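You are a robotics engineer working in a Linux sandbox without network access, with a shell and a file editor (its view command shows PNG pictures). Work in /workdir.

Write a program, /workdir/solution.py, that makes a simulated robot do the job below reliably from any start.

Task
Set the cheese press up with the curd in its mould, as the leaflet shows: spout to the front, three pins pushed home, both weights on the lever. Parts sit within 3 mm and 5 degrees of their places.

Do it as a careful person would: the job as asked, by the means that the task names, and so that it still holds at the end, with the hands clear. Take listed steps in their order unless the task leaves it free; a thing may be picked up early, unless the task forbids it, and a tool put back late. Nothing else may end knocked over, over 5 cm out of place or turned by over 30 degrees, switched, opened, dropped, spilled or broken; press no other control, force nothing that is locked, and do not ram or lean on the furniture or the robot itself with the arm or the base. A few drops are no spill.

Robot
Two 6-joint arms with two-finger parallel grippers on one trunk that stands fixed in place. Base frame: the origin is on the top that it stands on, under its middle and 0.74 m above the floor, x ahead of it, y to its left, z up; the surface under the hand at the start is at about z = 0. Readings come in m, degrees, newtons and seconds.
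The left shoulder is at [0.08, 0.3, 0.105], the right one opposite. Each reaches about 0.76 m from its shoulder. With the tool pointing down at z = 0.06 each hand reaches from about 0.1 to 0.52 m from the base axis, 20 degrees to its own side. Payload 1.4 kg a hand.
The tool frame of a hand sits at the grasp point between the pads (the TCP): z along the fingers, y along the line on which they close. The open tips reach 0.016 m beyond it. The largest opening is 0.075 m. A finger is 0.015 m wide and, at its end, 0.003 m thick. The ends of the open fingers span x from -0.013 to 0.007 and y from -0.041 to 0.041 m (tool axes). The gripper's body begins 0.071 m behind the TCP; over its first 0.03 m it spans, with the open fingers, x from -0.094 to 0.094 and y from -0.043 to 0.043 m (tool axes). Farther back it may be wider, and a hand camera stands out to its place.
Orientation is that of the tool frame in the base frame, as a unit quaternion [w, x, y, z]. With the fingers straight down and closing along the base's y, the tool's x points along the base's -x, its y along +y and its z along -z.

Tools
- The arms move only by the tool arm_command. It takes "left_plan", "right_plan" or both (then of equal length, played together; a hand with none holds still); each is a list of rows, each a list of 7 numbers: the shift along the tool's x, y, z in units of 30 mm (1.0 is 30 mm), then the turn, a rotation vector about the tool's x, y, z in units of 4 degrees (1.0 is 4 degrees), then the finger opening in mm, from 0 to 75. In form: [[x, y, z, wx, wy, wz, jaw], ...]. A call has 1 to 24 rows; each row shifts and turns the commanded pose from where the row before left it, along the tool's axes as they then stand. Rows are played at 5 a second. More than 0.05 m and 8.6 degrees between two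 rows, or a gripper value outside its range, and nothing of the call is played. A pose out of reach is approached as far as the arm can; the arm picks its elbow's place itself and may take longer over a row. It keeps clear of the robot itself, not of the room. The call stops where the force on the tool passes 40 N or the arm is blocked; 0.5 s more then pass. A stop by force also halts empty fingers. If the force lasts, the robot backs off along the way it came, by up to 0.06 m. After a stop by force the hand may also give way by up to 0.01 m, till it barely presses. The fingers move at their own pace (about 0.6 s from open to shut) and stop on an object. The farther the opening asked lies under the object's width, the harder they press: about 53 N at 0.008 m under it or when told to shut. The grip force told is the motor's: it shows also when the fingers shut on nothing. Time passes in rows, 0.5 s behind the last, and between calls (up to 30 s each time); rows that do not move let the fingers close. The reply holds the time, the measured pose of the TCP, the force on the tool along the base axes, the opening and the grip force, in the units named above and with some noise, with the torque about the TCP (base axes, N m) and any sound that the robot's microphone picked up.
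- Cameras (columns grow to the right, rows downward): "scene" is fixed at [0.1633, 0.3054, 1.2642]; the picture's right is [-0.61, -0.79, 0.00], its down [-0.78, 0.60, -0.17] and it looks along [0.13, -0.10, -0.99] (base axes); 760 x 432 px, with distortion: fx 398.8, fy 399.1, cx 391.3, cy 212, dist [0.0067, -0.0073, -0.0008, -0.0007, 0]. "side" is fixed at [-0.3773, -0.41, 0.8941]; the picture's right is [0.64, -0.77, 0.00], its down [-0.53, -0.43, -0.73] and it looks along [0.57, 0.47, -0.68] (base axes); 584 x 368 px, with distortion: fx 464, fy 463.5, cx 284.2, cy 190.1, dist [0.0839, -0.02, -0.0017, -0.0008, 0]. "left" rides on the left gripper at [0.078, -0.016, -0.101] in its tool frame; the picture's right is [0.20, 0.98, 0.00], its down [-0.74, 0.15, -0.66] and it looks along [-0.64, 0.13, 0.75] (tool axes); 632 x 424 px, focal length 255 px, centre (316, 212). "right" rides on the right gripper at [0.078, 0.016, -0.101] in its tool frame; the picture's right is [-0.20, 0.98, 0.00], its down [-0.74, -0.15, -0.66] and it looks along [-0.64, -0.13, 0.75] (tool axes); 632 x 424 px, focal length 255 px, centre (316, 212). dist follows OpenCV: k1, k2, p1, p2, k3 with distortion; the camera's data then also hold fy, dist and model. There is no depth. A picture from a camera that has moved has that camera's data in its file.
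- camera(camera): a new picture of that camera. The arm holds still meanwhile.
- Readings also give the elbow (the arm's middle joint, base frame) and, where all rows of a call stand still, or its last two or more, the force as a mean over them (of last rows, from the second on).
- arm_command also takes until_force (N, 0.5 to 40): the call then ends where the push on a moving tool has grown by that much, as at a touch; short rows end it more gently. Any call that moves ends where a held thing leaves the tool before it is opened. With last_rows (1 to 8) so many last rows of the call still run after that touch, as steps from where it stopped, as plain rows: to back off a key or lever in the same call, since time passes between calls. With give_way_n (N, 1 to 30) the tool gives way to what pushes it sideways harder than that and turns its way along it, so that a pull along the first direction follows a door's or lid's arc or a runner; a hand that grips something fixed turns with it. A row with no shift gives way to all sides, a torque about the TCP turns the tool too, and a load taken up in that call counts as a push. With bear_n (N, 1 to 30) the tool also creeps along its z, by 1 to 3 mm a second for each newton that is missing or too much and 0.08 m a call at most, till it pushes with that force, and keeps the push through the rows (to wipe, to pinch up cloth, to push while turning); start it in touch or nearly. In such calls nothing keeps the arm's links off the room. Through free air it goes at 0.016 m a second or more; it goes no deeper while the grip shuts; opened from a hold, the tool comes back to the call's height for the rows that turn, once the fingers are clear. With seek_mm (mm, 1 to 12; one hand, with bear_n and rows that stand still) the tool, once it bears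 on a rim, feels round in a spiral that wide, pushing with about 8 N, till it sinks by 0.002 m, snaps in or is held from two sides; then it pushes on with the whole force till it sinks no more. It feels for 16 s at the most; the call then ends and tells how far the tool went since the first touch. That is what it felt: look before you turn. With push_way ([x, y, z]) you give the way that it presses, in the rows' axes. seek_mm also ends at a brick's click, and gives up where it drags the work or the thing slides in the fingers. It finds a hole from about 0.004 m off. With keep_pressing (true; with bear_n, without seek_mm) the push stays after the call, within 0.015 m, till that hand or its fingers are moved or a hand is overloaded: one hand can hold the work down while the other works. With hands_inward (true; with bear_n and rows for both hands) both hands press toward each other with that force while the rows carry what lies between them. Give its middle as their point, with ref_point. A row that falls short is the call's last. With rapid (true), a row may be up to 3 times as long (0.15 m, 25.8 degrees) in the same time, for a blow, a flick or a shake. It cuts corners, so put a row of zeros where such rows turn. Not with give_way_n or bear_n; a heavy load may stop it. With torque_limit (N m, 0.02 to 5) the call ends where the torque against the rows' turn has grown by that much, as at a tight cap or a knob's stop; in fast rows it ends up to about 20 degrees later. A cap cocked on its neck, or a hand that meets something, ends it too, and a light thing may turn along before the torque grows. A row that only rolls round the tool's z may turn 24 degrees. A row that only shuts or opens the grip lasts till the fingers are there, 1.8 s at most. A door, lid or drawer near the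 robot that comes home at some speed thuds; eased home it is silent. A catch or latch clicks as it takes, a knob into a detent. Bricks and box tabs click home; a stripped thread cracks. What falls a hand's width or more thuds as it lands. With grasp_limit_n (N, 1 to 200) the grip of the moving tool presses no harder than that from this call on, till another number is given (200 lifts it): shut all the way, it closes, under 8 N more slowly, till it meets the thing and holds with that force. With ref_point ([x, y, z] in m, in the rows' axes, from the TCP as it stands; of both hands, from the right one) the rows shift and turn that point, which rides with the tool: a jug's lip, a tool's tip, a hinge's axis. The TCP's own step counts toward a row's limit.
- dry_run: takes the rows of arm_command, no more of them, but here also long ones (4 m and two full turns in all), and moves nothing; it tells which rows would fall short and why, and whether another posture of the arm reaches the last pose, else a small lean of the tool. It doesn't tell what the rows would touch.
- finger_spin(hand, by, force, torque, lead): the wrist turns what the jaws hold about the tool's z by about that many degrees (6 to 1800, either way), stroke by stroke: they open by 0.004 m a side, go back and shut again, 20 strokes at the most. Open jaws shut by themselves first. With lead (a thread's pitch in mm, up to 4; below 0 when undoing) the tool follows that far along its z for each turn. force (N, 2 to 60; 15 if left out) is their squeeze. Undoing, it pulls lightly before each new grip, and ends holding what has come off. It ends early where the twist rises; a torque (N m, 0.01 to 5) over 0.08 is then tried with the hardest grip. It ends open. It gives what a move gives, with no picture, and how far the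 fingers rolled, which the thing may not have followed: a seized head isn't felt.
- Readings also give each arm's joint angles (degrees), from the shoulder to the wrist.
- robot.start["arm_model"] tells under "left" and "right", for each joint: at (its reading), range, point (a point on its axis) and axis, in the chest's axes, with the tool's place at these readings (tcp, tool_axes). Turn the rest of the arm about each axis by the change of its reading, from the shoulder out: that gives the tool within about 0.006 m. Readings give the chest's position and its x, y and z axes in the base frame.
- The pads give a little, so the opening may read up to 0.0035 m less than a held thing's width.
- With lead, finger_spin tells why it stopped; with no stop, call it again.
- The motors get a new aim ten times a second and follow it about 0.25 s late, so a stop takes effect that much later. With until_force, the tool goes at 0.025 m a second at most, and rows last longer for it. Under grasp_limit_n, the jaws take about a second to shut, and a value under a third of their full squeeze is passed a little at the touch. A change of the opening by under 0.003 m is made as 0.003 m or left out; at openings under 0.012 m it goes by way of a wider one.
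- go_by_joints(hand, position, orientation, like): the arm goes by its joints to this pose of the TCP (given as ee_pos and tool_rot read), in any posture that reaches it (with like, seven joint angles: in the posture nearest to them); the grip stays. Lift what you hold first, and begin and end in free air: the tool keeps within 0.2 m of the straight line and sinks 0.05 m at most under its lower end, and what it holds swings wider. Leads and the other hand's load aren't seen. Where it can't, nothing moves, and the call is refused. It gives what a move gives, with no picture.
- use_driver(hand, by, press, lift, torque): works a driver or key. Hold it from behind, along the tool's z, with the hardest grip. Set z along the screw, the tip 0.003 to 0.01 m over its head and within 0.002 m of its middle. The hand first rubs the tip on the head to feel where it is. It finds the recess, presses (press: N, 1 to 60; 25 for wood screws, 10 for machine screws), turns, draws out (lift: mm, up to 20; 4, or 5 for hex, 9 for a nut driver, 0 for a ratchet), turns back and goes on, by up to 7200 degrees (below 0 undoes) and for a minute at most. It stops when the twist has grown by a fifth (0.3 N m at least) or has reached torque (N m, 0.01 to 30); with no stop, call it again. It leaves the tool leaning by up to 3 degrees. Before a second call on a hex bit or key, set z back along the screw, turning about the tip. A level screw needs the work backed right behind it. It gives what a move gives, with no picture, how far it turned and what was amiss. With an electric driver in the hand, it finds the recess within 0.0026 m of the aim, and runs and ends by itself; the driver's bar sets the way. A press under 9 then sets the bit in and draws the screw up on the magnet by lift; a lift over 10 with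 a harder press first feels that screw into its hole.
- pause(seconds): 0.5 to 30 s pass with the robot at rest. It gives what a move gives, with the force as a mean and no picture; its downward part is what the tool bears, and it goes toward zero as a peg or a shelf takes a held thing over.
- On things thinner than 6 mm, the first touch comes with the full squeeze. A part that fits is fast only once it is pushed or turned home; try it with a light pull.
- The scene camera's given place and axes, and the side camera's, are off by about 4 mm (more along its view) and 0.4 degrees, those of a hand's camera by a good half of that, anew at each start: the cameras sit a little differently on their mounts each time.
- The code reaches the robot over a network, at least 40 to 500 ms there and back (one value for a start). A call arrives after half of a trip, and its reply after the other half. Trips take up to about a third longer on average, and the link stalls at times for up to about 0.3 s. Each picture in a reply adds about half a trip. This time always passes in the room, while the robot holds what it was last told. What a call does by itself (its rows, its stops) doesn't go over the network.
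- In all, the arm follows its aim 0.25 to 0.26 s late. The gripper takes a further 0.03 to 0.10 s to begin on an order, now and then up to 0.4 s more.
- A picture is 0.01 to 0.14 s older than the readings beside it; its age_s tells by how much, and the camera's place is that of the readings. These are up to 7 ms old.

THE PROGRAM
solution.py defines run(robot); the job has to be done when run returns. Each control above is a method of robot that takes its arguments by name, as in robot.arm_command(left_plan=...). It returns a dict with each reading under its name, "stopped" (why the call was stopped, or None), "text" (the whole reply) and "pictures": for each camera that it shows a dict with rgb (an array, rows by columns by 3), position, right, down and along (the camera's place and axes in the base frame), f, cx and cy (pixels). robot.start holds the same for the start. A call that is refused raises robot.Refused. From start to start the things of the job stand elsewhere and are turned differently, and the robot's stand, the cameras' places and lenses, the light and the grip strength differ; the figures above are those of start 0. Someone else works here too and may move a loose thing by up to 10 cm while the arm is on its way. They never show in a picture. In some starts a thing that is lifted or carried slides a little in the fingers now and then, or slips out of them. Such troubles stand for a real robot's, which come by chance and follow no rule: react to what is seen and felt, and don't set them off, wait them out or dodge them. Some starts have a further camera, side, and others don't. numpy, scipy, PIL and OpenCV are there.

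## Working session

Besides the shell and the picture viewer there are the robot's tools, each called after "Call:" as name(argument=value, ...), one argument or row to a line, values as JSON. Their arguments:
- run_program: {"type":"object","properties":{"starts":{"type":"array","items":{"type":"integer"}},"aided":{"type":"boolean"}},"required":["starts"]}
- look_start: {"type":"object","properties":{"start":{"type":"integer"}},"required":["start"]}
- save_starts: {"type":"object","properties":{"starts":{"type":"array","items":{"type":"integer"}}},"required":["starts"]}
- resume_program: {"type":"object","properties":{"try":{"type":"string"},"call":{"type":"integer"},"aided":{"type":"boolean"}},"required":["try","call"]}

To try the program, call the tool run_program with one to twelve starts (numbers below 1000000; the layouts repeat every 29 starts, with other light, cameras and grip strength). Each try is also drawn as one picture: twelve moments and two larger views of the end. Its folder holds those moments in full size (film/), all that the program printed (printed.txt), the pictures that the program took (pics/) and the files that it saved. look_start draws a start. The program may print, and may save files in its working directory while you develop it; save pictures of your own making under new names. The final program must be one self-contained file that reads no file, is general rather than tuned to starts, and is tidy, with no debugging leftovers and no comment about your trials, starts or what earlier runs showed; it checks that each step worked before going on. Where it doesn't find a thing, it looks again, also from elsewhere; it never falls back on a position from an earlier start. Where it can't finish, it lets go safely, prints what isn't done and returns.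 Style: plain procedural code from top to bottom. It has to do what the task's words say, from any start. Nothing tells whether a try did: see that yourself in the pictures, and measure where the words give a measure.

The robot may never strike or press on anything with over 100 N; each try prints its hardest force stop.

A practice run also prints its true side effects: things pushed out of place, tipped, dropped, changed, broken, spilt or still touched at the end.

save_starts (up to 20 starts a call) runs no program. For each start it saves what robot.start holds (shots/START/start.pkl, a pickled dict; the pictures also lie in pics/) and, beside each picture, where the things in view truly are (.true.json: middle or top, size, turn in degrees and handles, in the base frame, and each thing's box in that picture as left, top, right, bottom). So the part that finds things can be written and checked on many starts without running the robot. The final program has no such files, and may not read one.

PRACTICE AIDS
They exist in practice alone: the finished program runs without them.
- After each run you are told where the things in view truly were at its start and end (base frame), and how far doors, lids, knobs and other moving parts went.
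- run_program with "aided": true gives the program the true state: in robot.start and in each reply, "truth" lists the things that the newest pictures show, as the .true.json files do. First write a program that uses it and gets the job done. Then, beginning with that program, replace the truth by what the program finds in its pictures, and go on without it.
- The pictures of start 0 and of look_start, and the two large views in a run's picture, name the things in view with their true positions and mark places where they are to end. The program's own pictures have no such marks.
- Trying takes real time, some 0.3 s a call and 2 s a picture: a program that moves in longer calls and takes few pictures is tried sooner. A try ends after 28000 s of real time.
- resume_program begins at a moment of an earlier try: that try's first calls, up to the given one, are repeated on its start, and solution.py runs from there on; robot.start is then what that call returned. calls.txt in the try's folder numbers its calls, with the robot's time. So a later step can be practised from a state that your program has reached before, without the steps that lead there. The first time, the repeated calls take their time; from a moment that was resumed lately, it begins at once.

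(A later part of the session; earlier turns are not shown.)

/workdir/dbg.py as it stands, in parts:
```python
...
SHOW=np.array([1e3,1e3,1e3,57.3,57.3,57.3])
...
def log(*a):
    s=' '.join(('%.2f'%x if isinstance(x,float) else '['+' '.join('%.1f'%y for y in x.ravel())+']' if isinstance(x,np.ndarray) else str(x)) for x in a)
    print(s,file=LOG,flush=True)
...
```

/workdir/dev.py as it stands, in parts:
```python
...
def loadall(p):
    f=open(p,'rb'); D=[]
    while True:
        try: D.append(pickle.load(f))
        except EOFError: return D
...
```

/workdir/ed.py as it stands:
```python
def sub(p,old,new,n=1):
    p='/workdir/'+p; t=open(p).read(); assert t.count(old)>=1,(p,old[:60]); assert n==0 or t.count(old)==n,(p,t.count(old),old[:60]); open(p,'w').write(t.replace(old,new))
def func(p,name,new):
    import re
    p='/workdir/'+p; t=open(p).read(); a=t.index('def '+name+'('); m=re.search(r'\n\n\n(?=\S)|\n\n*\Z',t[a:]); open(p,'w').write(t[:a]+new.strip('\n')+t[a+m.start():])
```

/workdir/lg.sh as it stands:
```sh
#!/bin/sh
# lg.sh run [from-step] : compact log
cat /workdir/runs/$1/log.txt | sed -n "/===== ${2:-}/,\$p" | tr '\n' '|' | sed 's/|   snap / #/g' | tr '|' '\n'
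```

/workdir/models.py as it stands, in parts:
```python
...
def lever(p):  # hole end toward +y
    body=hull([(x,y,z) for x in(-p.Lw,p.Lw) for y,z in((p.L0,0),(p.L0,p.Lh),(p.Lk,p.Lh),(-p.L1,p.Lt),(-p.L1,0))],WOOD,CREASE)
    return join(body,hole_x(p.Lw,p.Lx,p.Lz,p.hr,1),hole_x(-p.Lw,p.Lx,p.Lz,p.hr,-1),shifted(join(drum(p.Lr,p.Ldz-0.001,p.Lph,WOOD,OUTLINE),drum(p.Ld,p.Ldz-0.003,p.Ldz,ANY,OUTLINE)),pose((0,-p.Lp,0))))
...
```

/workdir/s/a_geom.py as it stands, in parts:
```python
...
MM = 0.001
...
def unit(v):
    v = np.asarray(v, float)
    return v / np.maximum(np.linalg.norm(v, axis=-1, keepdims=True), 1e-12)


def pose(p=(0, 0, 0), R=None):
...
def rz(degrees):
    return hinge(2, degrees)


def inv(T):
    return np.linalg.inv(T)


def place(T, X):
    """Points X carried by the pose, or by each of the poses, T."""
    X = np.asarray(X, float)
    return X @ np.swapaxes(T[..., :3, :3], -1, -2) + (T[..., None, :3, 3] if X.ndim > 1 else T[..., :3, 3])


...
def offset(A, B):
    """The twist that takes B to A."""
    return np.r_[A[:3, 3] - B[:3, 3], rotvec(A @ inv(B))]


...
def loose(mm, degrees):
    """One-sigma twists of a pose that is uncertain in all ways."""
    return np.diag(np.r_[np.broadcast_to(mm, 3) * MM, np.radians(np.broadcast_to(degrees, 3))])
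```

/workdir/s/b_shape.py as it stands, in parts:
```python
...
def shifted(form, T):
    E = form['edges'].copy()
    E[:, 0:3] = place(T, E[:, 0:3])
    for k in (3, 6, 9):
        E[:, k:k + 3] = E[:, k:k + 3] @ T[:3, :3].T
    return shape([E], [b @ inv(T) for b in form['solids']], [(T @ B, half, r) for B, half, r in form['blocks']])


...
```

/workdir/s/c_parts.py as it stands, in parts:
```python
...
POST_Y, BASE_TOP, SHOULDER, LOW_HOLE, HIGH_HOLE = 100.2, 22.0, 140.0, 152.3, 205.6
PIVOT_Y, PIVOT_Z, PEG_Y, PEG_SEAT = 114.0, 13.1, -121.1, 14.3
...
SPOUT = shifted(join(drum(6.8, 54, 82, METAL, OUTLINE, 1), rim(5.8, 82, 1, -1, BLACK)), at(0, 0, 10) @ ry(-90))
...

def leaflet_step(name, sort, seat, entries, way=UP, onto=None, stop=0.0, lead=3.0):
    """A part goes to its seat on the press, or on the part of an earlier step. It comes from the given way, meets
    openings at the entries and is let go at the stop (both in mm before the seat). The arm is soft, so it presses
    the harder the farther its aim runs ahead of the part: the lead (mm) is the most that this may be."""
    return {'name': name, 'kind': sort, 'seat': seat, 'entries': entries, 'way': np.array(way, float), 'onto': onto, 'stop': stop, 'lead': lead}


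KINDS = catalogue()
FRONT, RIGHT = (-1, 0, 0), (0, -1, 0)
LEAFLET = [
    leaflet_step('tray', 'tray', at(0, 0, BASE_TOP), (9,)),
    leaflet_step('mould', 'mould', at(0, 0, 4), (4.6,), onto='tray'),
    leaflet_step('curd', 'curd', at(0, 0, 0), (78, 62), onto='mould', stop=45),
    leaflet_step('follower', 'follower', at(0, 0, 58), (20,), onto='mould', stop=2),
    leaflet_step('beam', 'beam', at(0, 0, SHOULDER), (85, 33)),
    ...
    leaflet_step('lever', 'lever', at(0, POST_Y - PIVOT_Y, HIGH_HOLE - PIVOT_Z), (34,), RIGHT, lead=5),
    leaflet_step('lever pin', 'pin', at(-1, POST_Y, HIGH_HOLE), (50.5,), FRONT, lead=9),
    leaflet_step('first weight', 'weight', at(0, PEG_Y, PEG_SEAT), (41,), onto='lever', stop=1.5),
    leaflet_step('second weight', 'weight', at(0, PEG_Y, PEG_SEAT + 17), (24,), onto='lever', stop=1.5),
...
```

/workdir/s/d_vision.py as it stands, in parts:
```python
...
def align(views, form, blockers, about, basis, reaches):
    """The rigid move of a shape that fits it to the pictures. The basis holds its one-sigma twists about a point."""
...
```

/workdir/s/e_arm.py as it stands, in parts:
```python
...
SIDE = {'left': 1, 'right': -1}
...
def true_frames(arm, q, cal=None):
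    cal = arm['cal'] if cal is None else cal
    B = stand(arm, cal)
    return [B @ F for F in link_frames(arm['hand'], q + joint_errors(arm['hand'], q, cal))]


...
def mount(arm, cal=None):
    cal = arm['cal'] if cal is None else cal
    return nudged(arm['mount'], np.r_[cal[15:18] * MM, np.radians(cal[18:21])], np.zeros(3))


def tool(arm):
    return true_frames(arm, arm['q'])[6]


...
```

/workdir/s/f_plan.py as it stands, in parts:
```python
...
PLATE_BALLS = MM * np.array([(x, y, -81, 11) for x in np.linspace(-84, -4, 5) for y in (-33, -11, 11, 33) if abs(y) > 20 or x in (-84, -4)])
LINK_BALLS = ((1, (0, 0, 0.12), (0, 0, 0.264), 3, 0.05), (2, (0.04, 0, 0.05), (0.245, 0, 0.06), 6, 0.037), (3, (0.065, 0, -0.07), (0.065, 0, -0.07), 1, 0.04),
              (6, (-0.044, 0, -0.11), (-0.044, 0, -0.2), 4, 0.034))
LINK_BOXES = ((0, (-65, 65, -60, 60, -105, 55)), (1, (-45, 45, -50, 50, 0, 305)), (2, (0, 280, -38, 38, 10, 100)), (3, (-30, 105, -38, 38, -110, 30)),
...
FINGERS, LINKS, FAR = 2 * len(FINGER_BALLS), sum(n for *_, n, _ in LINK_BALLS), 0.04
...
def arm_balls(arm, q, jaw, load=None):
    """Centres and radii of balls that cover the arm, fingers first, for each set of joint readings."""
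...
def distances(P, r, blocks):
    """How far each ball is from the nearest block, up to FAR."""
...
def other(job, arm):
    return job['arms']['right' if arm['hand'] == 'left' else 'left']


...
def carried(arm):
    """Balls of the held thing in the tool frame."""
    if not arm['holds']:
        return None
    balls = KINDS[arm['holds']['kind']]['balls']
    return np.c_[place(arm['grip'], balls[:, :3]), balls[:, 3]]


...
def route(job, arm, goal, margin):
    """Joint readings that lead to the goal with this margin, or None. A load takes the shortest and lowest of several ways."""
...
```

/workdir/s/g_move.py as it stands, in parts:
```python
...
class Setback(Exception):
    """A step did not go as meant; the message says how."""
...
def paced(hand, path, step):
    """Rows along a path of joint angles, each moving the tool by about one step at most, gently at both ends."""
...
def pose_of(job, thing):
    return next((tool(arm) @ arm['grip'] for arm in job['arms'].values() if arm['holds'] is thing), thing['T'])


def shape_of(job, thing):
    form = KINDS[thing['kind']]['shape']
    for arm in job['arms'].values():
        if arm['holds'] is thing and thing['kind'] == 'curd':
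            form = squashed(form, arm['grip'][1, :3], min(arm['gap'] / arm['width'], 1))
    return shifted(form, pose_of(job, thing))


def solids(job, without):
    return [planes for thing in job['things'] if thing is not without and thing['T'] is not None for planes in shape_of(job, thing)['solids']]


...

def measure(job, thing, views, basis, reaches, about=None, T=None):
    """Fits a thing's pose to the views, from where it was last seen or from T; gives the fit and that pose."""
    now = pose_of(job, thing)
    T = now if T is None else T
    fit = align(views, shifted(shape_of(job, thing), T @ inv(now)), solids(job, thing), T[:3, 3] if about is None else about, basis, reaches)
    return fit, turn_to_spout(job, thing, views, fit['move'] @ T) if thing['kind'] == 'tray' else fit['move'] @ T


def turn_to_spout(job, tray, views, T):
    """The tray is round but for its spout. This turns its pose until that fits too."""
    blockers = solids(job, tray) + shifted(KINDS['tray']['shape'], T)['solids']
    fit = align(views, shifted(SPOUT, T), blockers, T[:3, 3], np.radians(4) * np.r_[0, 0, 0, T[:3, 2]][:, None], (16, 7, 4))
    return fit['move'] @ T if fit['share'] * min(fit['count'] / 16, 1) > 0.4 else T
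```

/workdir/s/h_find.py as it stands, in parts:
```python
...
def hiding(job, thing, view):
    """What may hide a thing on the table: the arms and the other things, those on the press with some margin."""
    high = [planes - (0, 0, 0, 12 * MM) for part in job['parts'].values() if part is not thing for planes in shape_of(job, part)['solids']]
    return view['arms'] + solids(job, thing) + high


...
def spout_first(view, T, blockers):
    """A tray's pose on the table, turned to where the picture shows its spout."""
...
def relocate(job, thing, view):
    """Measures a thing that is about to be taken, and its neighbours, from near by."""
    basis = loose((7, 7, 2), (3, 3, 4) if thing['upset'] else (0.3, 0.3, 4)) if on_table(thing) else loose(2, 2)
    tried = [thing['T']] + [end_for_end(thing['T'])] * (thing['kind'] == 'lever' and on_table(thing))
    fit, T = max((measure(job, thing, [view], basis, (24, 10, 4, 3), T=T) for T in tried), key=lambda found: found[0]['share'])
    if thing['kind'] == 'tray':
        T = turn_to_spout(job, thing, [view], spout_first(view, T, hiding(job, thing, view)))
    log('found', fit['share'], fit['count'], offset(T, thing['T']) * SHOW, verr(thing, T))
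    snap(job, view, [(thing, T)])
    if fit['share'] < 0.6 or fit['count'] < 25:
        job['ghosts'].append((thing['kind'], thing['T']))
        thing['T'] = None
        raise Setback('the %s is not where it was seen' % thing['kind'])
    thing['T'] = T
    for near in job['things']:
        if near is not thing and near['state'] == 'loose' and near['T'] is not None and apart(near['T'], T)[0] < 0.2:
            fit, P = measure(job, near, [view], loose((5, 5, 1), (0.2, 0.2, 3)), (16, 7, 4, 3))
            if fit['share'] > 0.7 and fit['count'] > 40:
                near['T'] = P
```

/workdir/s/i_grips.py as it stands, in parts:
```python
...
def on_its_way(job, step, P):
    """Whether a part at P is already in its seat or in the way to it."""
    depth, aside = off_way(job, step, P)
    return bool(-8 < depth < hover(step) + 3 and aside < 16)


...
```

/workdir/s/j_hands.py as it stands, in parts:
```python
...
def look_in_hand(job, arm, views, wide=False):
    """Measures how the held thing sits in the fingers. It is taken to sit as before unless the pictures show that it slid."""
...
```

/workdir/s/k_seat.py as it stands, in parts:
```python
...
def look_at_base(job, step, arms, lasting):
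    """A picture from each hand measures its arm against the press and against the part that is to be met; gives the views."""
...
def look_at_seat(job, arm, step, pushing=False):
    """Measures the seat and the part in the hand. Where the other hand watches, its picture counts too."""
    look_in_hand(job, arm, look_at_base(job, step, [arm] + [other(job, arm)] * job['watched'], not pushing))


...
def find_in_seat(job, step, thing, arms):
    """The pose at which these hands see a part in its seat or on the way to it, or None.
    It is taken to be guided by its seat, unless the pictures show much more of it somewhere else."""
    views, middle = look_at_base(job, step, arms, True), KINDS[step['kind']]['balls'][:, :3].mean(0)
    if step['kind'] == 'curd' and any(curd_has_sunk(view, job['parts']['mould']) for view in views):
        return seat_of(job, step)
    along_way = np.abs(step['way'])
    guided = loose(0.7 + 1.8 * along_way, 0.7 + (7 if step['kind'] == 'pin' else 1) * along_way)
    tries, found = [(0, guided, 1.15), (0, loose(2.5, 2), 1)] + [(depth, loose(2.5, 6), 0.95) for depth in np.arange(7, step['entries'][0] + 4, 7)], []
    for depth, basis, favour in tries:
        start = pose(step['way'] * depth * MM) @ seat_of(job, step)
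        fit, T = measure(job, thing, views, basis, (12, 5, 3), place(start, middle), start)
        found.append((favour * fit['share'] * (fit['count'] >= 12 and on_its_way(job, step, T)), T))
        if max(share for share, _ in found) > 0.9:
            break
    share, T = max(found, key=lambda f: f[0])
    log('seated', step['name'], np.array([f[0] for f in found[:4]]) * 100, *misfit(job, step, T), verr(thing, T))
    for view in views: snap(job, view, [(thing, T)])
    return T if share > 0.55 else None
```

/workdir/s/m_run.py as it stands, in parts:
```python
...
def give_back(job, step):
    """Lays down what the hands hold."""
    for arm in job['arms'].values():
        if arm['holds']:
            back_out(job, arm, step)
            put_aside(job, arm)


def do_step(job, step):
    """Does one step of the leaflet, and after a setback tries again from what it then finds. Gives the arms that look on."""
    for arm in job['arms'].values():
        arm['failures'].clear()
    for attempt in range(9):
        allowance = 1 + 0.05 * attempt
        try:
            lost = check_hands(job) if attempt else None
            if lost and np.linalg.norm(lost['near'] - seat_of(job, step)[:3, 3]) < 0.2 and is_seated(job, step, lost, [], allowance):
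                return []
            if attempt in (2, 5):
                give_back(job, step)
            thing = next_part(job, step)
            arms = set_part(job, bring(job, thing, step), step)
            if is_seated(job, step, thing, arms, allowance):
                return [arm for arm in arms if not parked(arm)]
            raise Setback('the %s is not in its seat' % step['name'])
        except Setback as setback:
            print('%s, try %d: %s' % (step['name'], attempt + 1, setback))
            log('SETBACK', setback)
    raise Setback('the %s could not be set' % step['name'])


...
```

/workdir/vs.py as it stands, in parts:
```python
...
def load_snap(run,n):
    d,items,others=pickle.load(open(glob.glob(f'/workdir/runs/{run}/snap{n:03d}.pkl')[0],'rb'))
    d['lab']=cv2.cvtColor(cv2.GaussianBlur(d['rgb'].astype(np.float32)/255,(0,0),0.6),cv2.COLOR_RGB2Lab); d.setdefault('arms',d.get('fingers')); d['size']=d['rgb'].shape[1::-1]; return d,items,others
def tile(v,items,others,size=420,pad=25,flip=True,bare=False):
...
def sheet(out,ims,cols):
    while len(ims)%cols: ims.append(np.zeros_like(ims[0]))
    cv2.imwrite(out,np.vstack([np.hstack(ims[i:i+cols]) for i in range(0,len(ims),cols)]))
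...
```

```bash
cd /workdir; export OMP_NUM_THREADS=1; cat > /tmp/a.py <<'E'
exec(open('vs.py').read().split("if __name__")[0])
ims=[]
for n in (260,261,262,264,265,272):
    v,items,others=load_snap('031_start1',n)
    L=[o for o in others if o[0]=='lever']; rest=[o for o in others if o[0]!='lever']+items
    T=L[0][1]; fit=align([v],shifted(KINDS['lever']['shape'],T),[p for k,P in rest for p in shifted(KINDS[k]['shape'],P)['solids']],place(T,MM*np.array([0,114,13.])),loose((1,4,1.5),(1,.5,.5)),(24,10,4,3))
    print(n,fit['share'],fit['count'],offset(fit['move']@T,T)*SHOW)
    ims.append(tile(v,L,rest,420))
sheet('v/a.png',ims,3)
E
python3 /tmp/a.py
```

```text
260 0.9139784946236559 170 [ 0.53  5.13 -0.   -0.05  0.    0.17]
261 0.9358288770053476 175 [ 0.43  5.25 -0.01 -0.09  0.04  0.16]
262 0.8448275862068966 49 [-1.25 -0.97 -0.4   0.1   0.01 -0.56]
264 0.8545454545454545 47 [-1.33 -1.15 -0.11  0.04 -0.04 -0.55]
265 0.9378238341968912 181 [ 0.21  5.43  0.09 -0.09  0.07  0.  ]
272 0.944206008583691 220 [-0.28  5.74  0.31 -0.21  0.25  0.05]
```

```bash
cd /workdir; export OMP_NUM_THREADS=1; ./lg.sh 031_start1 'lever pin' | head -12 | cut -c1-100; cat > /tmp/a.py <<'E'
exec(open('dev.py').read())
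for call,job,hand,goal,p in loadall('runs/031_start1/route.pkl'):
    if 565<call<600 and p is not None:
        arm=job['arms'][hand]; arm['failures']=[]
        rows=paced(hand,p,0.012); lever=job['parts'].get('lever')
        if lever is None: continue
        bl=[(lever['T']@B,h,r) for B,h,r in KINDS['lever']['shape']['blocks']]
        P,r=arm_balls(arm,rows,arm['gap'],carried(arm)); d=distances(P,r,bl)
        i=d.min(1).argmin(); print(call,hand,len(p),len(rows),(d.min(1)[:40:2]*1e3).round(),i,d[i].argmin()-FINGERS,P[i,d[i].argmin()])
        print(p.round())
E
python3 /tmp/a.py; sed -n 572,580p runs/031_start1/calls.txt | cut -c1-150
```

```text
===== lever pin
call 572
grip pin right 0.61 False 30.00 [-32.5 0.0 11.9]
travel left 28.00 2 97 0
travel right 28.00 9 52 4
found 0.87 92 [1.7 2.1 -0.9 0.0 -0.1 -0.3] E[8.3 -0.8 -1.2 y-0.2] #258
near 0.55 114 [-0.1 -0.1 0.1 0.0 -0.1 -0.1] E[8.3 -0.9 -1.1 y-0.3]
shut 15.20 49.90 [1.1 -0.5 1.1 -0.1 -0.3 -0.0]
in hand 0.78 53 15.20 [-1.0 -0.2 0.2 0.0 0.0 -0.1] E[9.6 -1.7 0.0 y-0.2] #259
travel right 28.00 10 60 9
sight right 0.97 359 3.50 [0.4 -0.9 -0.1 0.2 -0.0 -0.1]
in hand 0.78 52 15.20 [0.6 0.1 -0.6 -0.1 -0.3 0.2] E[8.2 -2.5 -0.4 y-0.4] #260
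573 left 2 97 [40. 40. 40. 40. 40. 40. 40. 40. 40. 40. 40. 40. 40. 40. 40. 40. 40. 40. 40. 40.] 0 -68 [ 0.28 -0.09  0.27]
[[  66.   14.   59.   64.  107.   36.]
 [-110.  -10.  100.   60.   90.    0.]]
575 right 9 52 [29. 23. 25. 30. 36. 40. 40. 40. 40. 40. 40. 40. 40. 40. 40. 40. 40. 40. 36. 35.] 51 31 [ 0.4  -0.37  0.22]
[[ 12.   9.  67.  85.  37. -74.]
 [ 12.   9.  68.  85.  37. -74.]
 [  5.   3.  70.  80.  39. -71.]
 [ -5.  -6.  76.  69.  44. -65.]
 [-16. -10.  80.  55.  51. -58.]
 [-16. -10.  80.  55.  51. -58.]
 [-17.  -1.  98.  44.  67. -39.]
 [-18.   3. 105.  40.  73. -32.]
 [-13.   5. 113.  35.  72. -34.]]
587 right 10 60 [12. 30. 40. 40. 40. 40. 40. 40. 35. 38. 37. 37. 38. 33. 31. 40. 40. 40. 40. 40.] 59 28 [ 0.34 -0.08  0.21]
[[-12.   5. 115.  32.  72. -34.]
 [-20.  19.  84.  64.  66. -61.]
 [ -8.   8.  71.  74.  85. -26.]
 [ -3.   3.  66.  78.  91. -13.]
 [ -3.   3.  66.  78.  92. -12.]
 [ 41. -10.  74.  77. 118.  52.]
 [ 59.  -4.  84.  78. 116.  56.]
 [ 58.  -4.  84.  78. 117.  56.]
 [ 56.  -3.  85.  76. 115.  52.]
 [ 55.  -3.  86.  76. 114.  51.]]
592 left 2 115 [40. 40. 40. 40. 40. 40. 40. 40. 40. 40. 40. 40. 40. 40. 40. 40. 40. 40. 40. 40.] 0 -68 [-0.04  0.58  0.17]
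[[-110.  -10.  101.   60.   90.    0.]
 [  36.  -29.  132.   23.   40. -102.]]
592 left 2 115 [40. 40. 40. 40. 40. 40. 40. 40. 40. 40. 40. 40. 40. 40. 40. 40. 40. 40. 40. 40.] 0 -68 [-0.04  0.58  0.17]
[[-110.  -10.  101.   60.   90.    0.]
 [  36.  -29.  132.   23.   40. -102.]]
572 1113.9 s camera
573 1114.6 s camera
574 1120.5 s arm_command
575 1124.6 s arm_command
576 1130.0 s arm_command
577 1131.8 s arm_command
578 1132.2 s camera
579 1133.8 s arm_command
580 1136.7 s arm_command
```

```bash
cd /workdir; export OMP_NUM_THREADS=1; cat > /tmp/a.py <<'E'
exec(open('dev.py').read())
job=[j for c,j,h,g,p in loadall('runs/031_start1/route.pkl') if c==587][0]; arm=job['arms']['right']; L=job['parts']['lever']['T']
for k in loadall('runs/031_start1/k.pkl'):
    if 575<k[0]<590:
        q=k[5]; F=true_frames(arm,q); P,r=arm_balls(arm,q,20); bl=[(L@B,h,rr) for B,h,rr in KINDS['lever']['shape']['blocks']]; d=distances(P,r,bl)
        print(k[0],q.round(),k[6],round(d.min()*1e3),d.argmin()-FINGERS,[(place(inv(F[j]),place(L,MM*np.array(p)))*1e3).round() for j,p in ((3,(0,-136,5)),(3,(0,-121,54)),(4,(0,-136,5)))])
E
python3 /tmp/a.py; ls runs/031_start1/film
```

```text
576 [-16.   3. 109.  38.  72. -33.] [-3.1, 1.1, -0.6] 23 9 [array([ -60.,   51., -118.]), array([-42.,  66., -72.]), array([-60.,  35., -58.])]
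577 [-13.   5. 113.  35.  72. -34.] [-1.1, 0.1, -0.7] 12 31 [array([ -45.,   35., -100.]), array([-28.,  50., -54.]), array([-45.,  26., -35.])]
579 [-12.   5. 113.  35.  72. -33.] [1.0, 0.2, 1.0] 9 31 [array([ -45.,   33., -100.]), array([-27.,  47., -54.]), array([-45.,  23., -34.])]
580 [-12.   8. 121.  23.  72. -33.] [-0.2, -0.1, 1.0] 8 32 [array([-25.,  33., -55.]), array([-7., 48., -9.]), array([-25.,  38.,   8.])]
582 [-12.   9. 122.  21.  72. -33.] [-2.5, 0.1, 1.1] 7 28 [array([-21.,  33., -49.]), array([-3., 48., -3.]), array([-21.,  39.,  14.])]
583 [-12.   9. 122.  21.  72. -34.] [-0.4, 0.5, -0.8] 8 28 [array([-20.,  34., -49.]), array([-3., 48., -3.]), array([-20.,  40.,  13.])]
584 [-12.   9. 122.  21.  72. -34.] [-1.5, -0.4, -0.5] 8 28 [array([-22.,  34., -50.]), array([-4., 49., -4.]), array([-22.,  40.,  12.])]
585 [-12.   9. 122.  21.  72. -34.] [-0.2, 0.9, 0.4] 8 28 [array([-22.,  34., -50.]), array([-4., 49., -4.]), array([-22.,  40.,  12.])]
586 [-12.   5. 115.  32.  72. -34.] [0.5, 0.2, -0.6] 9 31 [array([-40.,  34., -90.]), array([-22.,  49., -44.]), array([-40.,  28., -26.])]
588 [-16.  10. 103.  44.  70. -44.] [-2.4, 0.8, -1.5] 38 9 [array([ -70.,   50., -106.]), array([-58.,  65., -58.]), array([-70.,  36., -47.])]
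589 [ 53.  -7.  81.  77. 117.  54.] [-0.7, -1.2, -1.9] 40 -68 [array([-179., -249., -239.]), array([-148., -240., -199.]), array([-179., -150., -258.])]
00_0s.png
01_69s.png
02_136s.png
03_252s.png
04_390s.png
05_580s.png
06_788s.png
07_901s.png
08_1096s.png
09_1347s.png
10_1367s.png
11_1379s.png
```

```bash
cd /workdir; export OMP_NUM_THREADS=1; cat > wr.py <<'E'
# overlay collision balls of the other arm on hand pictures that show its wrist
exec(open('dev.py').read())
ims=[];C=[]
for run in ('031_start1','031_start14','031_start7','030_start10'):
    job=pickle.load(open(f'runs/{run}/job_lever_pin.pkl','rb'))[0]; K=loadall(f'runs/{run}/k.pkl')
    for f in sorted(glob.glob(f'runs/{run}/pics/*_left.png')+glob.glob(f'runs/{run}/pics/*_right.png')):
        n,h=os.path.basename(f)[:-4].split('_'); n=int(n); o='left' if h=='right' else 'right'
        q={s:[k[5] for k in K if k[2]==s and k[0]<=n] for s in SIDE}
        if not q[h] or not q[o]: continue
        a,b=(dict(job['arms'][s],q=q[s][-1],shift=np.eye(4)) for s in (h,o)); T=tool(a)@mount(a); F=true_frames(b,b['q'])
        Y=place(inv(T),place(F[3],np.array([[0,0,-0.04]])))[0]
        if Y[2]>0.12 and abs(Y[0])<0.8*Y[2] and -0.6*Y[2]<Y[1]<0.15*Y[2] and Y[2]<0.4: C.append((f,T,b,place(inv(F[3]),T[:3,3])))
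print(len(C)); pick=[0]
D=np.array([unit(c[3]) for c in C])
while len(pick)<6: pick.append(np.argmin((D@D[pick].T).max(1)))
for i in pick:
    f,T,b,e=C[i]; im=cv2.imread(f); im=(255*(im/255.)**0.5).astype(np.uint8); P,r=arm_balls(b,b['q'],20); Y=place(inv(T),P); print(f,e)
    c=place(inv(T),place(true_frames(b,b['q'])[3],np.array([[0.02,0,-0.06]])))[0]; s=c[2]/255/0.34*480; c=c[:2]/c[2]*255+(316,212)
    M=np.array([[s,0,240-c[0]*s],[0,s,240-c[1]*s]]); im=cv2.warpAffine(im,M,(480,480),flags=cv2.INTER_CUBIC)
    for y,rr in list(zip(Y,r))[FINGERS:]:
        if y[2]>0.05:
            n=unit(y); u=unit(np.cross(n,(0,1,0))); w=np.cross(n,u); t=np.linspace(0,6.28,30)[:,None]; Z=y+rr*(np.cos(t)*u+np.sin(t)*w)
            cv2.polylines(im,[((Z[:,:2]/Z[:,2:]*255+(316,212))*s+M[:,2]).astype(np.int32)],True,(0,255,0),1,cv2.LINE_AA)
    ims.append(im[::-1,::-1])
cv2.imwrite('v/a.png',np.vstack([np.hstack(ims[:3]),np.hstack(ims[3:])]))
E
python3 wr.py
```

```text
84
runs/031_start1/pics/303_left.png [-0.07  0.32 -0.15]
runs/031_start14/pics/161_right.png [ 0.01 -0.28 -0.1 ]
runs/030_start10/pics/093_right.png [-0.27 -0.13 -0.12]
runs/031_start14/pics/781_left.png [ 0.09  0.2  -0.27]
runs/031_start7/pics/776_right.png [ 0.08 -0.21 -0.32]
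runs/030_start10/pics/702_right.png [-0.19 -0.23 -0.11]
```

View /workdir/v/a.png

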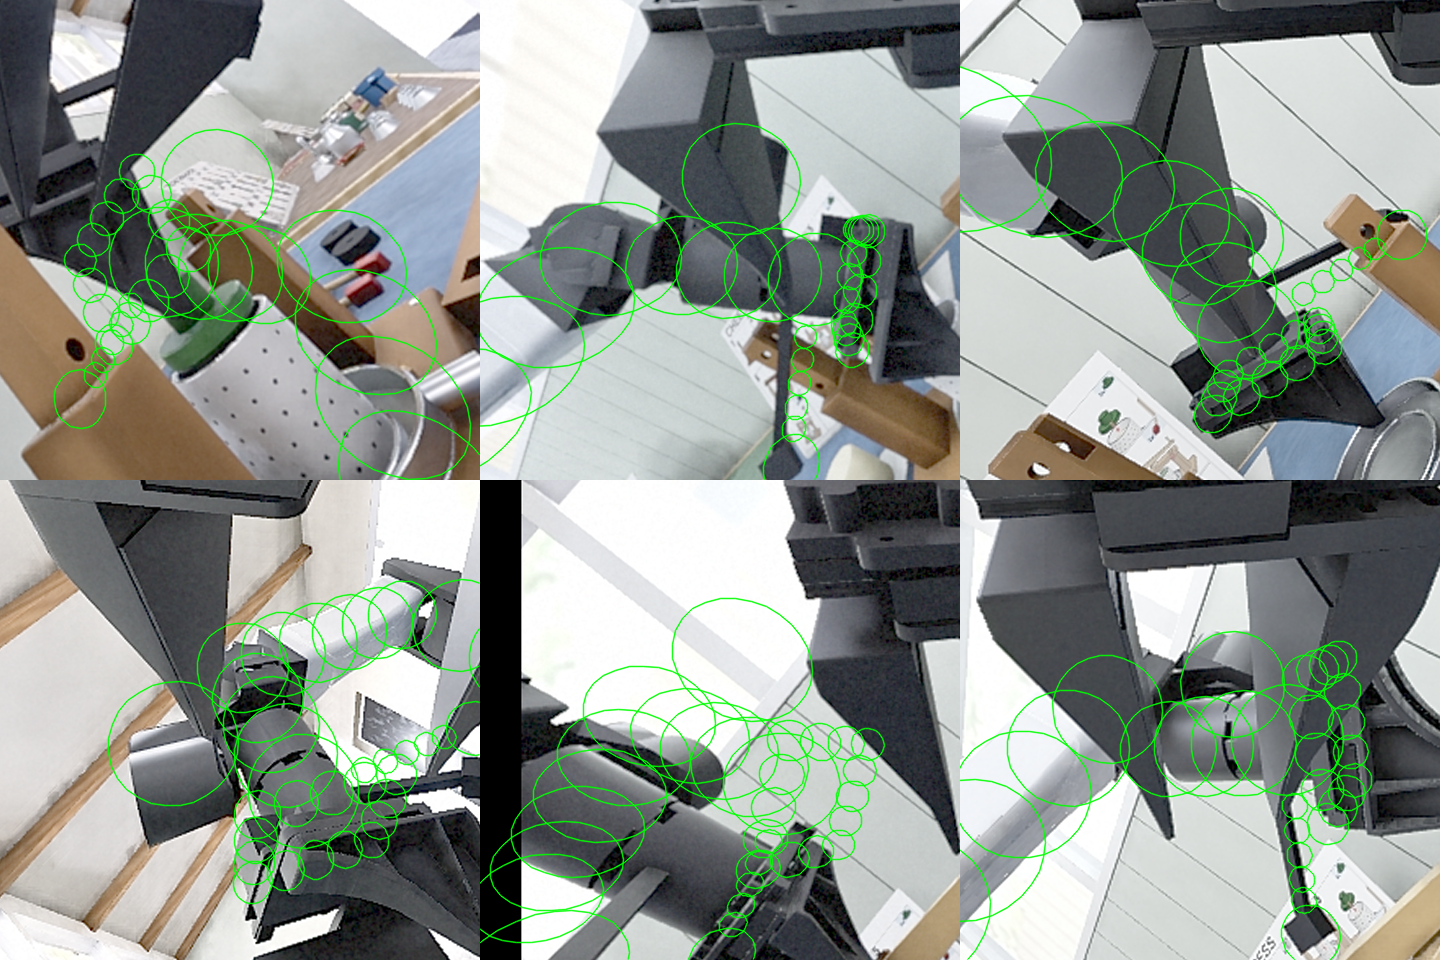

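```bash
cd /workdir; export OMP_NUM_THREADS=1; ./lg.sh 031_start1 tray | grep "#" | head -14 | cut -c1-110; ls t*.py p*.py; head -c 600 t7.py
```

```text
found 0.93 288 [-0.3 -1.8 0.9 -0.1 -0.1 1.3] E[5.3 -3.1 1.0 y0.2] #1
in hand 0.90 291 1.30 [2.4 0.6 -1.7 -0.0 -0.1 0.6] E[6.6 -1.9 1.5 y3.7] #2
in hand 0.86 281 1.30 [-2.6 0.1 1.3 1.3 -0.1 2.7] E[5.2 -3.7 0.4 y0.1] #3
found 0.91 318 [-0.5 -0.5 1.0 0.2 -0.1 -0.3] E[6.4 -2.4 1.0 y-0.3] #4
in hand 0.73 233 2.00 [7.3 0.6 -5.9 1.5 0.1 2.0] E[4.0 -1.0 0.6 y-10.6] #5
in hand 0.72 227 2.00 [-0.5 -0.4 0.0 -0.4 0.2 -0.7] E[6.2 -0.3 -0.8 y-9.4] #6
in hand 0.76 472 2.00 [0.5 0.2 -0.0 0.4 -0.0 0.7] E[6.1 -0.2 -0.7 y-10.3] #7 #8
in hand 0.77 476 2.00 [-0.8 -0.2 0.6 -0.9 -0.0 -0.9] E[6.3 -0.2 -0.4 y-9.6] #9 #10
in hand 0.77 472 2.00 [0.2 -0.2 -0.3 0.0 0.0 0.1] E[6.2 -0.3 -1.0 y-9.4] #11 #12
in hand 0.78 475 2.00 [-0.2 0.1 0.4 -0.1 -0.0 -0.1] E[6.2 0.3 -0.7 y-8.9] #13 #14
in hand 0.79 477 2.00 [-0.0 0.1 -0.0 0.0 -0.0 -0.0] E[6.5 -0.3 -0.9 y-8.9] #15 #16
in hand 0.75 453 2.00 [0.0 -0.1 -0.2 -0.0 -0.0 -0.1] E[6.1 -0.3 -1.1 y-8.8] #17 #18
seated tray [92.4] 2.02 0.84 E[6.1 -0.7 -0.4 y-8.1] #19 #20
found 0.99 209 [-0.5 -1.6 0.2 0.2 0.0 0.0] E[6.1 -3.2 0.2] #21
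p1.py
p2.py
p3.py
p4.py
t1.py
t10.py
t11.py
t2.py
t3.py
t4.py
t5.py
t6.py
t7.py
t8.py
t9.py
exec(open('dev.py').read())
job,hand,goal,path=pickle.load(open(glob.glob(f'runs/{sys.argv[1]}*/route.pkl')[0],'rb')); arm=job['arms'][hand]; print(path.round())
rows=paced(hand,path,0.03); d=ball_gaps(arm,rows,*surroundings(job,arm)); T=true_frames(arm,rows)[6]
for i in range(len(rows)): j=d[i].argmin(); print(i+1,(T[i,:3,3]*1e3).round(),'tilt',np.degrees(np.arccos((T[i]@arm['grip'])[2,2])).round() if arm['holds'] else '',j,round(d[i,j]*1e3,1))
```

```bash
cd /workdir; export OMP_NUM_THREADS=1; python3 vs.py v/a.png 031_start1 420 3 4 5 17 18 19 20; for f in p3 p4 t9 t10 t11; do echo $f; sed -n 2,3p $f.py | cut -c1-200; done
```

```text
p3
def sim_job(s,rng=None):
    tr=load_truth(s); job={'things':true_things(tr),'parts':{}}
p4
def fake(yp):
    st=start_of(0); job={'arms':{h:new_arm(st,h) for h in SIDE},'things':[],'parts':{},'fixtures':[]}
t9
import itertools
def sq(form,ay,sy,sx,sz):
t10
ims=[]
for run,n,turn in (('021_start8',2,-27),('021_start8',5,-29),('020_start0',5,0),('021_start0',5,0)):
t11
D=[d for d in loadall('runs/028_start8/k.pkl') if d[2]=='right']
C=np.array([d[4] for d in D]); Q=np.array([d[5] for d in D]); F=np.array([np.linalg.norm(d[6]) for d in D]); N=np.array([d[0] for d in D])
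```

View /workdir/v/a.png

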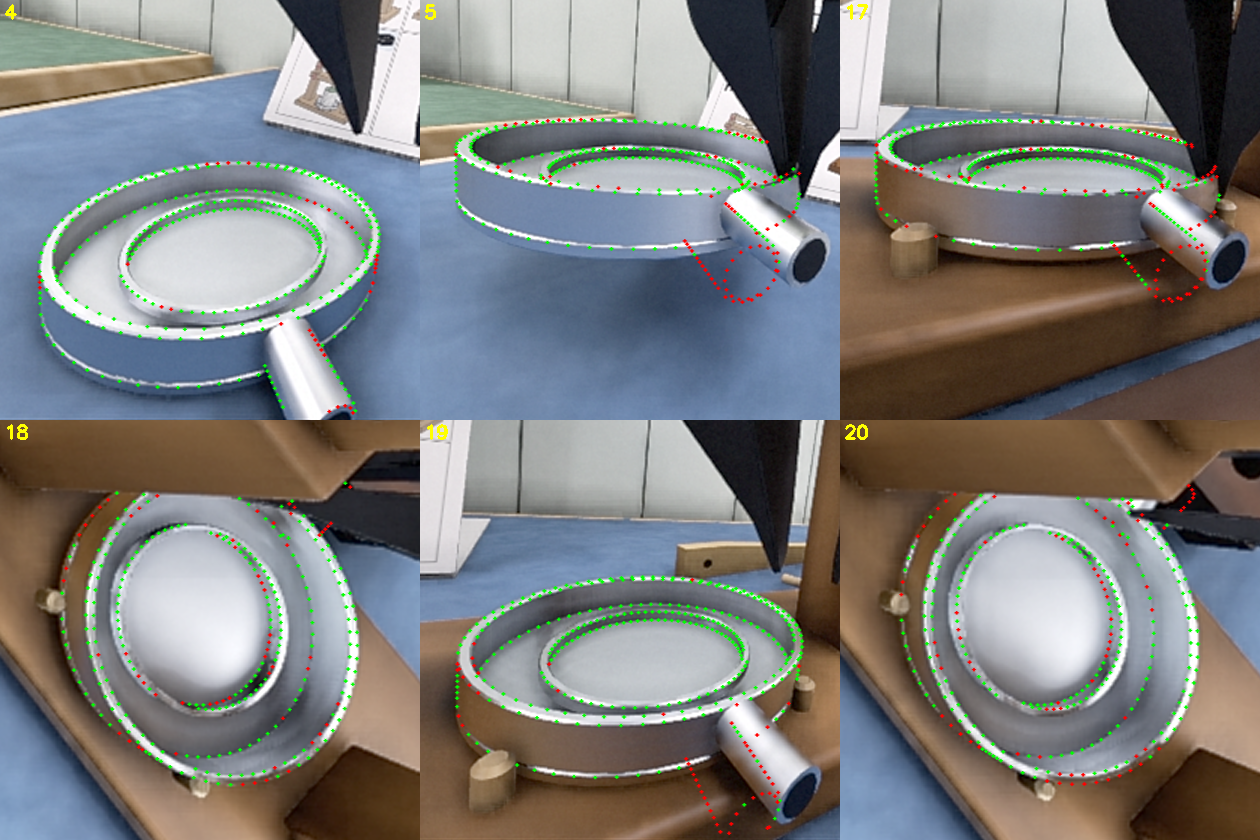

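```bash
cd /workdir; export OMP_NUM_THREADS=1; cat > /tmp/e.py <<'E'
from ed import *
sub('s/f_plan.py','''LINK_BALLS = ((1, (0, 0, 0.12), (0, 0, 0.264), 3, 0.05), (2, (0.04, 0, 0.05), (0.245, 0, 0.06), 6, 0.037), (3, (0.065, 0, -0.07), (0.065, 0, -0.07), 1, 0.04),
              (6, (-0.044, 0, -0.11), (-0.044, 0, -0.2), 4, 0.034))''','''LINK_BALLS = ((1, (0, 0, 0.12), (0, 0, 0.264), 3, 0.05), (2, (0.04, 0, 0.05), (0.245, 0, 0.06), 7, 0.039), (3, (0, 0, -0.036), (0.03, 0, -0.05), 2, 0.045),
              (3, (0.072, 0, -0.072), (0.072, 0, -0.072), 1, 0.042), (6, (-0.044, 0, -0.11), (-0.044, 0, -0.2), 4, 0.036))''')
func('s/g_move.py','measure','''
def measure(job, thing, views, basis, reaches, about=None, T=None):
    """Fits a thing's pose to the views, from where it was last seen or from T; gives the fit and that pose."""
    now = pose_of(job, thing)
    T = now if T is None else T
    fit = align(views, shifted(shape_of(job, thing), T @ inv(now)), solids(job, thing), T[:3, 3] if about is None else about, basis, reaches)
    fit['turn seen'], T = turn_to_spout(job, thing, views, fit['move'] @ T) if thing['kind'] == 'tray' else (True, fit['move'] @ T)
    return fit, T
''')
func('s/g_move.py','turn_to_spout','''
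def turn_to_spout(job, tray, views, T):
    """The tray is round but for its spout. Tells whether that shows, and turns the tray's pose until it fits too."""
    blockers, best, found = solids(job, tray) + shifted(KINDS['tray']['shape'], T)['solids'], 0.4, T
    for turn in (0, -5, 5, -10, 10, -16, 16, -22, 22):
        fit = align(views, shifted(SPOUT, T @ rz(turn)), blockers, T[:3, 3], np.radians(4) * np.r_[0, 0, 0, T[:3, 2]][:, None], (16, 7, 4))
        score = fit['share'] * min(fit['count'] / 16, 1) - abs(turn) / 120
        if score > best:
            best, found = score, fit['move'] @ T @ rz(turn)
        if best > 0.6:
            break
    return best > 0.4, found
''')
sub('s/h_find.py',"T = turn_to_spout(job, thing, [view], spout_first(view, T, hiding(job, thing, view)))","T = turn_to_spout(job, thing, [view], spout_first(view, T, hiding(job, thing, view)))[1]")
sub('s/k_seat.py',"(fit['count'] >= 12 and on_its_way(job, step, T))","(fit['count'] >= 12 and fit['turn seen'] and on_its_way(job, step, T))")
sub('s/k_seat.py','''    look_in_hand(job, arm, look_at_base(job, step, [arm] + [other(job, arm)] * job['watched'], not pushing))
''','''    views = look_at_base(job, step, [arm] + [other(job, arm)] * job['watched'], not pushing)
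    look_in_hand(job, arm, views)
    if step['through'] and not pushing:
        check_pivot(job, views)


def check_pivot(job, views):
    """The lever lies loose until its pin is in. If its hole is out of line with those of the fork, it has to be set again."""
    lever = job['parts']['lever']
    pivot = MM * np.array([0, PIVOT_Y, PIVOT_Z])
    fit, T = measure(job, lever, views, loose((1, 4, 1), (1, 0.5, 0.5)), (24, 10, 4, 3), place(lever['T'], pivot))
    aside = place(inv(job['press']['T']) @ T, pivot)[1] / MM - POST_Y
    log('pivot', fit['share'], fit['count'], aside)
    if fit['share'] > 0.7 and fit['count'] > 60:
        lever['T'] = T
        if abs(aside) > 2:
            job['parts'].pop('lever')['state'] = 'loose'
            raise Setback('the lever has shifted in its fork')
''')
sub('s/c_parts.py',"stop=0.0, lead=3.0):","stop=0.0, lead=3.0, through=None):")
sub('s/c_parts.py',"'stop': stop, 'lead': lead}","'stop': stop, 'lead': lead, 'through': through}")
sub('s/c_parts.py',"(50.5,), FRONT, lead=9),\n    leaflet_step('first","(50.5,), FRONT, lead=9, through='lever'),\n    leaflet_step('first")
sub('s/m_run.py','''            if attempt in (2, 5):
                give_back(job, step)
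''','''            undone = [earlier for earlier in LEAFLET if earlier['name'] == step['through'] and earlier['name'] not in job['parts']]
            if undone or attempt in (2, 5):
                give_back(job, step)
            for earlier in undone:
                do_step(job, earlier)
''')
E
PYTHONPATH=. python3 /tmp/e.py; cat p3.py; grep -n "len(r) - 5\|len(r) - 4" s/*.py | cut -c1-150
```

```text
exec(open('dev.py').read())
def sim_job(s,rng=None):
    tr=load_truth(s); job={'things':true_things(tr),'parts':{}}
    job['press']={'kind':'press','T':pose((0.358,YP[s],0)),'state':'fixed'}; job['things'].append(job['press'])
    job['fixtures']=block(-70,30,-50,50,0,900,50)['blocks']+block(790,900,-2000,2000,0,2000)['blocks']
    for t in tr:
        if 'leaflet' in t['name']: job['fixtures']+=shifted(block(-210,210,-97,97,0,265),pose(t['centre'][:2]+[0])@rz(t['yaw']))['blocks']
    job['arms']={h:{'hand':h,'shift':np.eye(4),'cal':CAL_MEAN+(0 if rng is None else rng.normal(size=21)*CAL_SIGMA*0.8)} for h in SIDE}
    return job
if __name__=='__main__':
  for s in map(int,sys.argv[1:]):
    job=sim_job(s); out=f'{s} yp{YP[s]:.2f}:'; t0=time.time()
    for step in LEAFLET:
        cs=[]
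        for th in job['things']:
            if th['kind']==step['kind'] and th['state']=='loose':
                try: cs.append((choose_grip(job,th,step),th))
                except Setback as e: pass
        if not cs: out+=f' {step["name"]} NONE'; th=[t for t in job['things'] if t['kind']==step['kind'] and t['state']=='loose'][0]
        else:
            c,th=max(cs,key=lambda c:c[0]['worth'])
            out+=f' {step["kind"][:4]} {c["arm"]["hand"][0]}{c["worth"]:.1f}'+('' if 'stop' not in c else '*AIR' if c['stop'].get('taker') else '*TAB')
        th['T']=seat_of(job,step); th['state']='set'; job['parts'][step['name']]=th
    print(out,round(time.time()-t0),flush=True)
s/f_plan.py:52:    y, hand = 300 * SIDE[arm['hand']], np.r_[:len(r) - LINKS, len(r) - 5:len(r)]
s/i_grips.py:11:    keep = np.r_[:len(r) - LINKS, len(r) - 4:len(r)]
```

```bash
cd /workdir; export OMP_NUM_THREADS=1; sed -i "s/block(-70,30,-50,50,0,900,50)\['blocks'\]+//; s/{'hand':h,/{'hand':h,'failures':[],/" p3.py; (python3 p3.py $(seq 0 14) > /tmp/p3a.txt 2>&1 &) ; python3 p3.py $(seq 15 28) > /tmp/p3b.txt 2>&1; sleep 20; cat /tmp/p3a.txt /tmp/p3b.txt | sed 's/ \([a-z]\{3,4\}\) \([lr]\)/ \1\U\2/g; s/0\././g' | cut -c1-200
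```

```text
0 yp.12: trayL.7 moulL1.0 curdL1.0 follL1.0 beamR.7 pinR.7*TAB pinR.6 plunL1.0 leveL.3 pinL.6 weigR.7 weigL.7 2
1 yp-.18: trayL.9*TAB moulR1.0 curdR1.0 follR1.0 beamR.2 pinR.6 pinR.6 plunR1.0 leveR.2*TAB pinR.7*TAB weigR.7 weigR.7 9
2 yp-.28: trayR.7 moulR1.0 curdR1.0 follR1.0 beamR.4*AIR pinR.6 pinR.6 plunR1.0 leveR-.9 pinR.6 weigR.7 weigR.7 6
3 yp.02: trayL.9 moulL1.0 curdL1.0 follL1.0 beamL.5 pinR.7*TAB pinR.6 plunR1.0 leveR.7*TAB pinL.6 weigR.7 weigR.7 2
4 yp.07: trayL.9 moulL1.0 curdL1.0 follL1.0 beamR.7 pinR.6*TAB pinR.6 plunL1.0 leveR.7*TAB pinL.6 weigR.7 weigR.7 2
5 yp.12: trayL.7 moulL1.0 curdL1.0 follR1.0 beamL.5 pinR.7*TAB pinL.6 plunL1.0 leveR.7 pinL.6 weigR.7 weigR.7 2
6 yp.12: trayL.9 moulR1.0 curdL1.0 follL1.0 beamR.7*TAB pinL.6 pinR.6 plunL1.0 leveL.3 lever pin NONE weigR.7 weigR.7 1
7 yp.17: trayL.9 moulL1.0 curdL1.0 follL1.0 beamL.5*TAB pinL.6 pinL.6 plunL1.0 leveR.6 pinL.6 weigL.7 weigR.7 3
8 yp.02: trayL.9 moulR1.0 curdL1.0 follL1.0 beamR.7 pinR.7*TAB pinR.6 plunL1.0 leveR.7 pinR.6*TAB weigR.7 weigR.7 2
9 yp.12: trayL.5 moulL1.0 curdL1.0 follL1.0 beamR.7 pinR.7*TAB pinR.6 plunL.6 leveR.6*TAB pinR.7*TAB weigR.7 weigR.7 2
10 yp.22: trayL.6 moulL1.0 curdL1.0 follL1.0 beamR.1 pinL.6*TAB pinL.6 plunL1.0 leveL.5*TAB pinL.6 weigL.7 weigL.7 2
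11 yp-.08: trayL.7*TAB moulL1.0 curdL1.0 follR1.0 beamL.6 pinR.7*TAB pinR.6 plunR1.0 leveR.6 pinR.6 weigR.7 weigR.7 2
12 yp.22: trayL.9 moulL1.0 curdL1.0 follL1.0 beamR.1 pinL.6 pinL.6 plunL1.0 leveL.1*AIR pinL.6 weigL.7 weigL.7 1
13 yp.12: trayL.5 moulL1.0 curdL1.0 follR1.0 beamR.6 pinR.7*TAB pinR.6 plunL1.0 leveR.7 pinL.6 weigR.7 weigR.7 1
14 yp-.08: trayL.8 moulR1.0 curdL1.0 follL1.0 beamR.7 pinR.6*TAB pinR.6 plunR.8 leveR.2 pinR.6 weigR.7 weigR.7 1
15 yp.12: trayL.7 moulL1.0 curdL1.0 follL1.0 beamL.5 pinL.6 pinR.6 plunR1.0 leveR.7 pinL.5 weigR.7 weigR.6*TAB 2
16 yp.02: trayL.9 moulR1.0 curdL1.0 follR1.0 beamL.2 pinR.7*TAB pinR.6 plunR1.0 leveR.7 pinR.7*TAB weigR.7 weigR.7 2
17 yp.07: trayL.9 moulL1.0 curdL1.0 follR1.0 beamL.5 pinR.7*TAB pinR.6 plunL1.0 leveR.7 pinR.7*TAB weigR.7 weigR.7 2
18 yp.12: trayL.9 moulL1.0 curdL1.0 follL1.0 beamL.5 pinR.6*TAB pinR.6 plunL1.0 leveR.6 lever pin NONE weigR.7 weigL.7 1
19 yp.07: trayL.9 moulL1.0 curdL1.0 follL1.0 beamR.7 pinR.7*TAB pinR.6 plunL1.0 leveR.7 pinR.7*TAB weigR.7 weigR.7 2
20 yp.22: trayL.9 moulL1.0 curdL1.0 follL1.0 beamR.7*AIR pinL.6 pinL.6 plunR.9 leveR.5 pinL.6 weigL.7 weigL.7 4
21 yp-.08: trayL.7*TAB moulL1.0 curdL1.0 follR1.0 beamL.6 pinR.7*TAB pinR.6 plunR1.0 leveR.7*TAB lever pin NONE weigR.7 weigR.7 2
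22 yp.22: trayL.7 moulL1.0 curdL1.0 follL1.0 beamR.1 pinL.6 pinL.6 plunL1.0 leveL.6*TAB pinL.6 weigL.7 weigL.7 2
23 yp.22: trayL.6 moulL1.0 curdL1.0 follL1.0 beamR.1 pinL.6 pinL.6 plunL.7 leveR.5 pinR.4*TAB weigL.7 weigL.7 1
24 yp-.18: trayR.9 moulR1.0 curdL.8 follR1.0 beamR.2 pinR.6 pinR.6 plunR1.0 leveR.2*TAB pinR.6 weigR.7 weigR.7 4
25 yp.02: trayL.7 moulL1.0 curdL1.0 follR1.0 beamR.7 pinR.7*TAB pinR.6*TAB plunL1.0 leveR.6 pinR.6*TAB weigR.7 weigL.5 2
26 yp.12: trayL.9 moulL1.0 curdL1.0 follR1.0 beamL.5 pinR.7*TAB pinL.6 plunL1.0 leveR.6*TAB pinL.6 weigR.7 weigL.7 2
27 yp.17: trayL.6 moulL1.0 curdL1.0 follL1.0 beamL.3 pinR.6*TAB pinL.6 plunL1.0 leveR.7 pinL.6 weigL.7 weigL.7 1
28 yp-.08: trayL.8 moulL1.0 curdL1.0 follR1.0 beamR.5 pinR.6 pinR.6 plunR1.0 leveR.7*TAB pinR.7*TAB weigR.7 weigR.6 2
```

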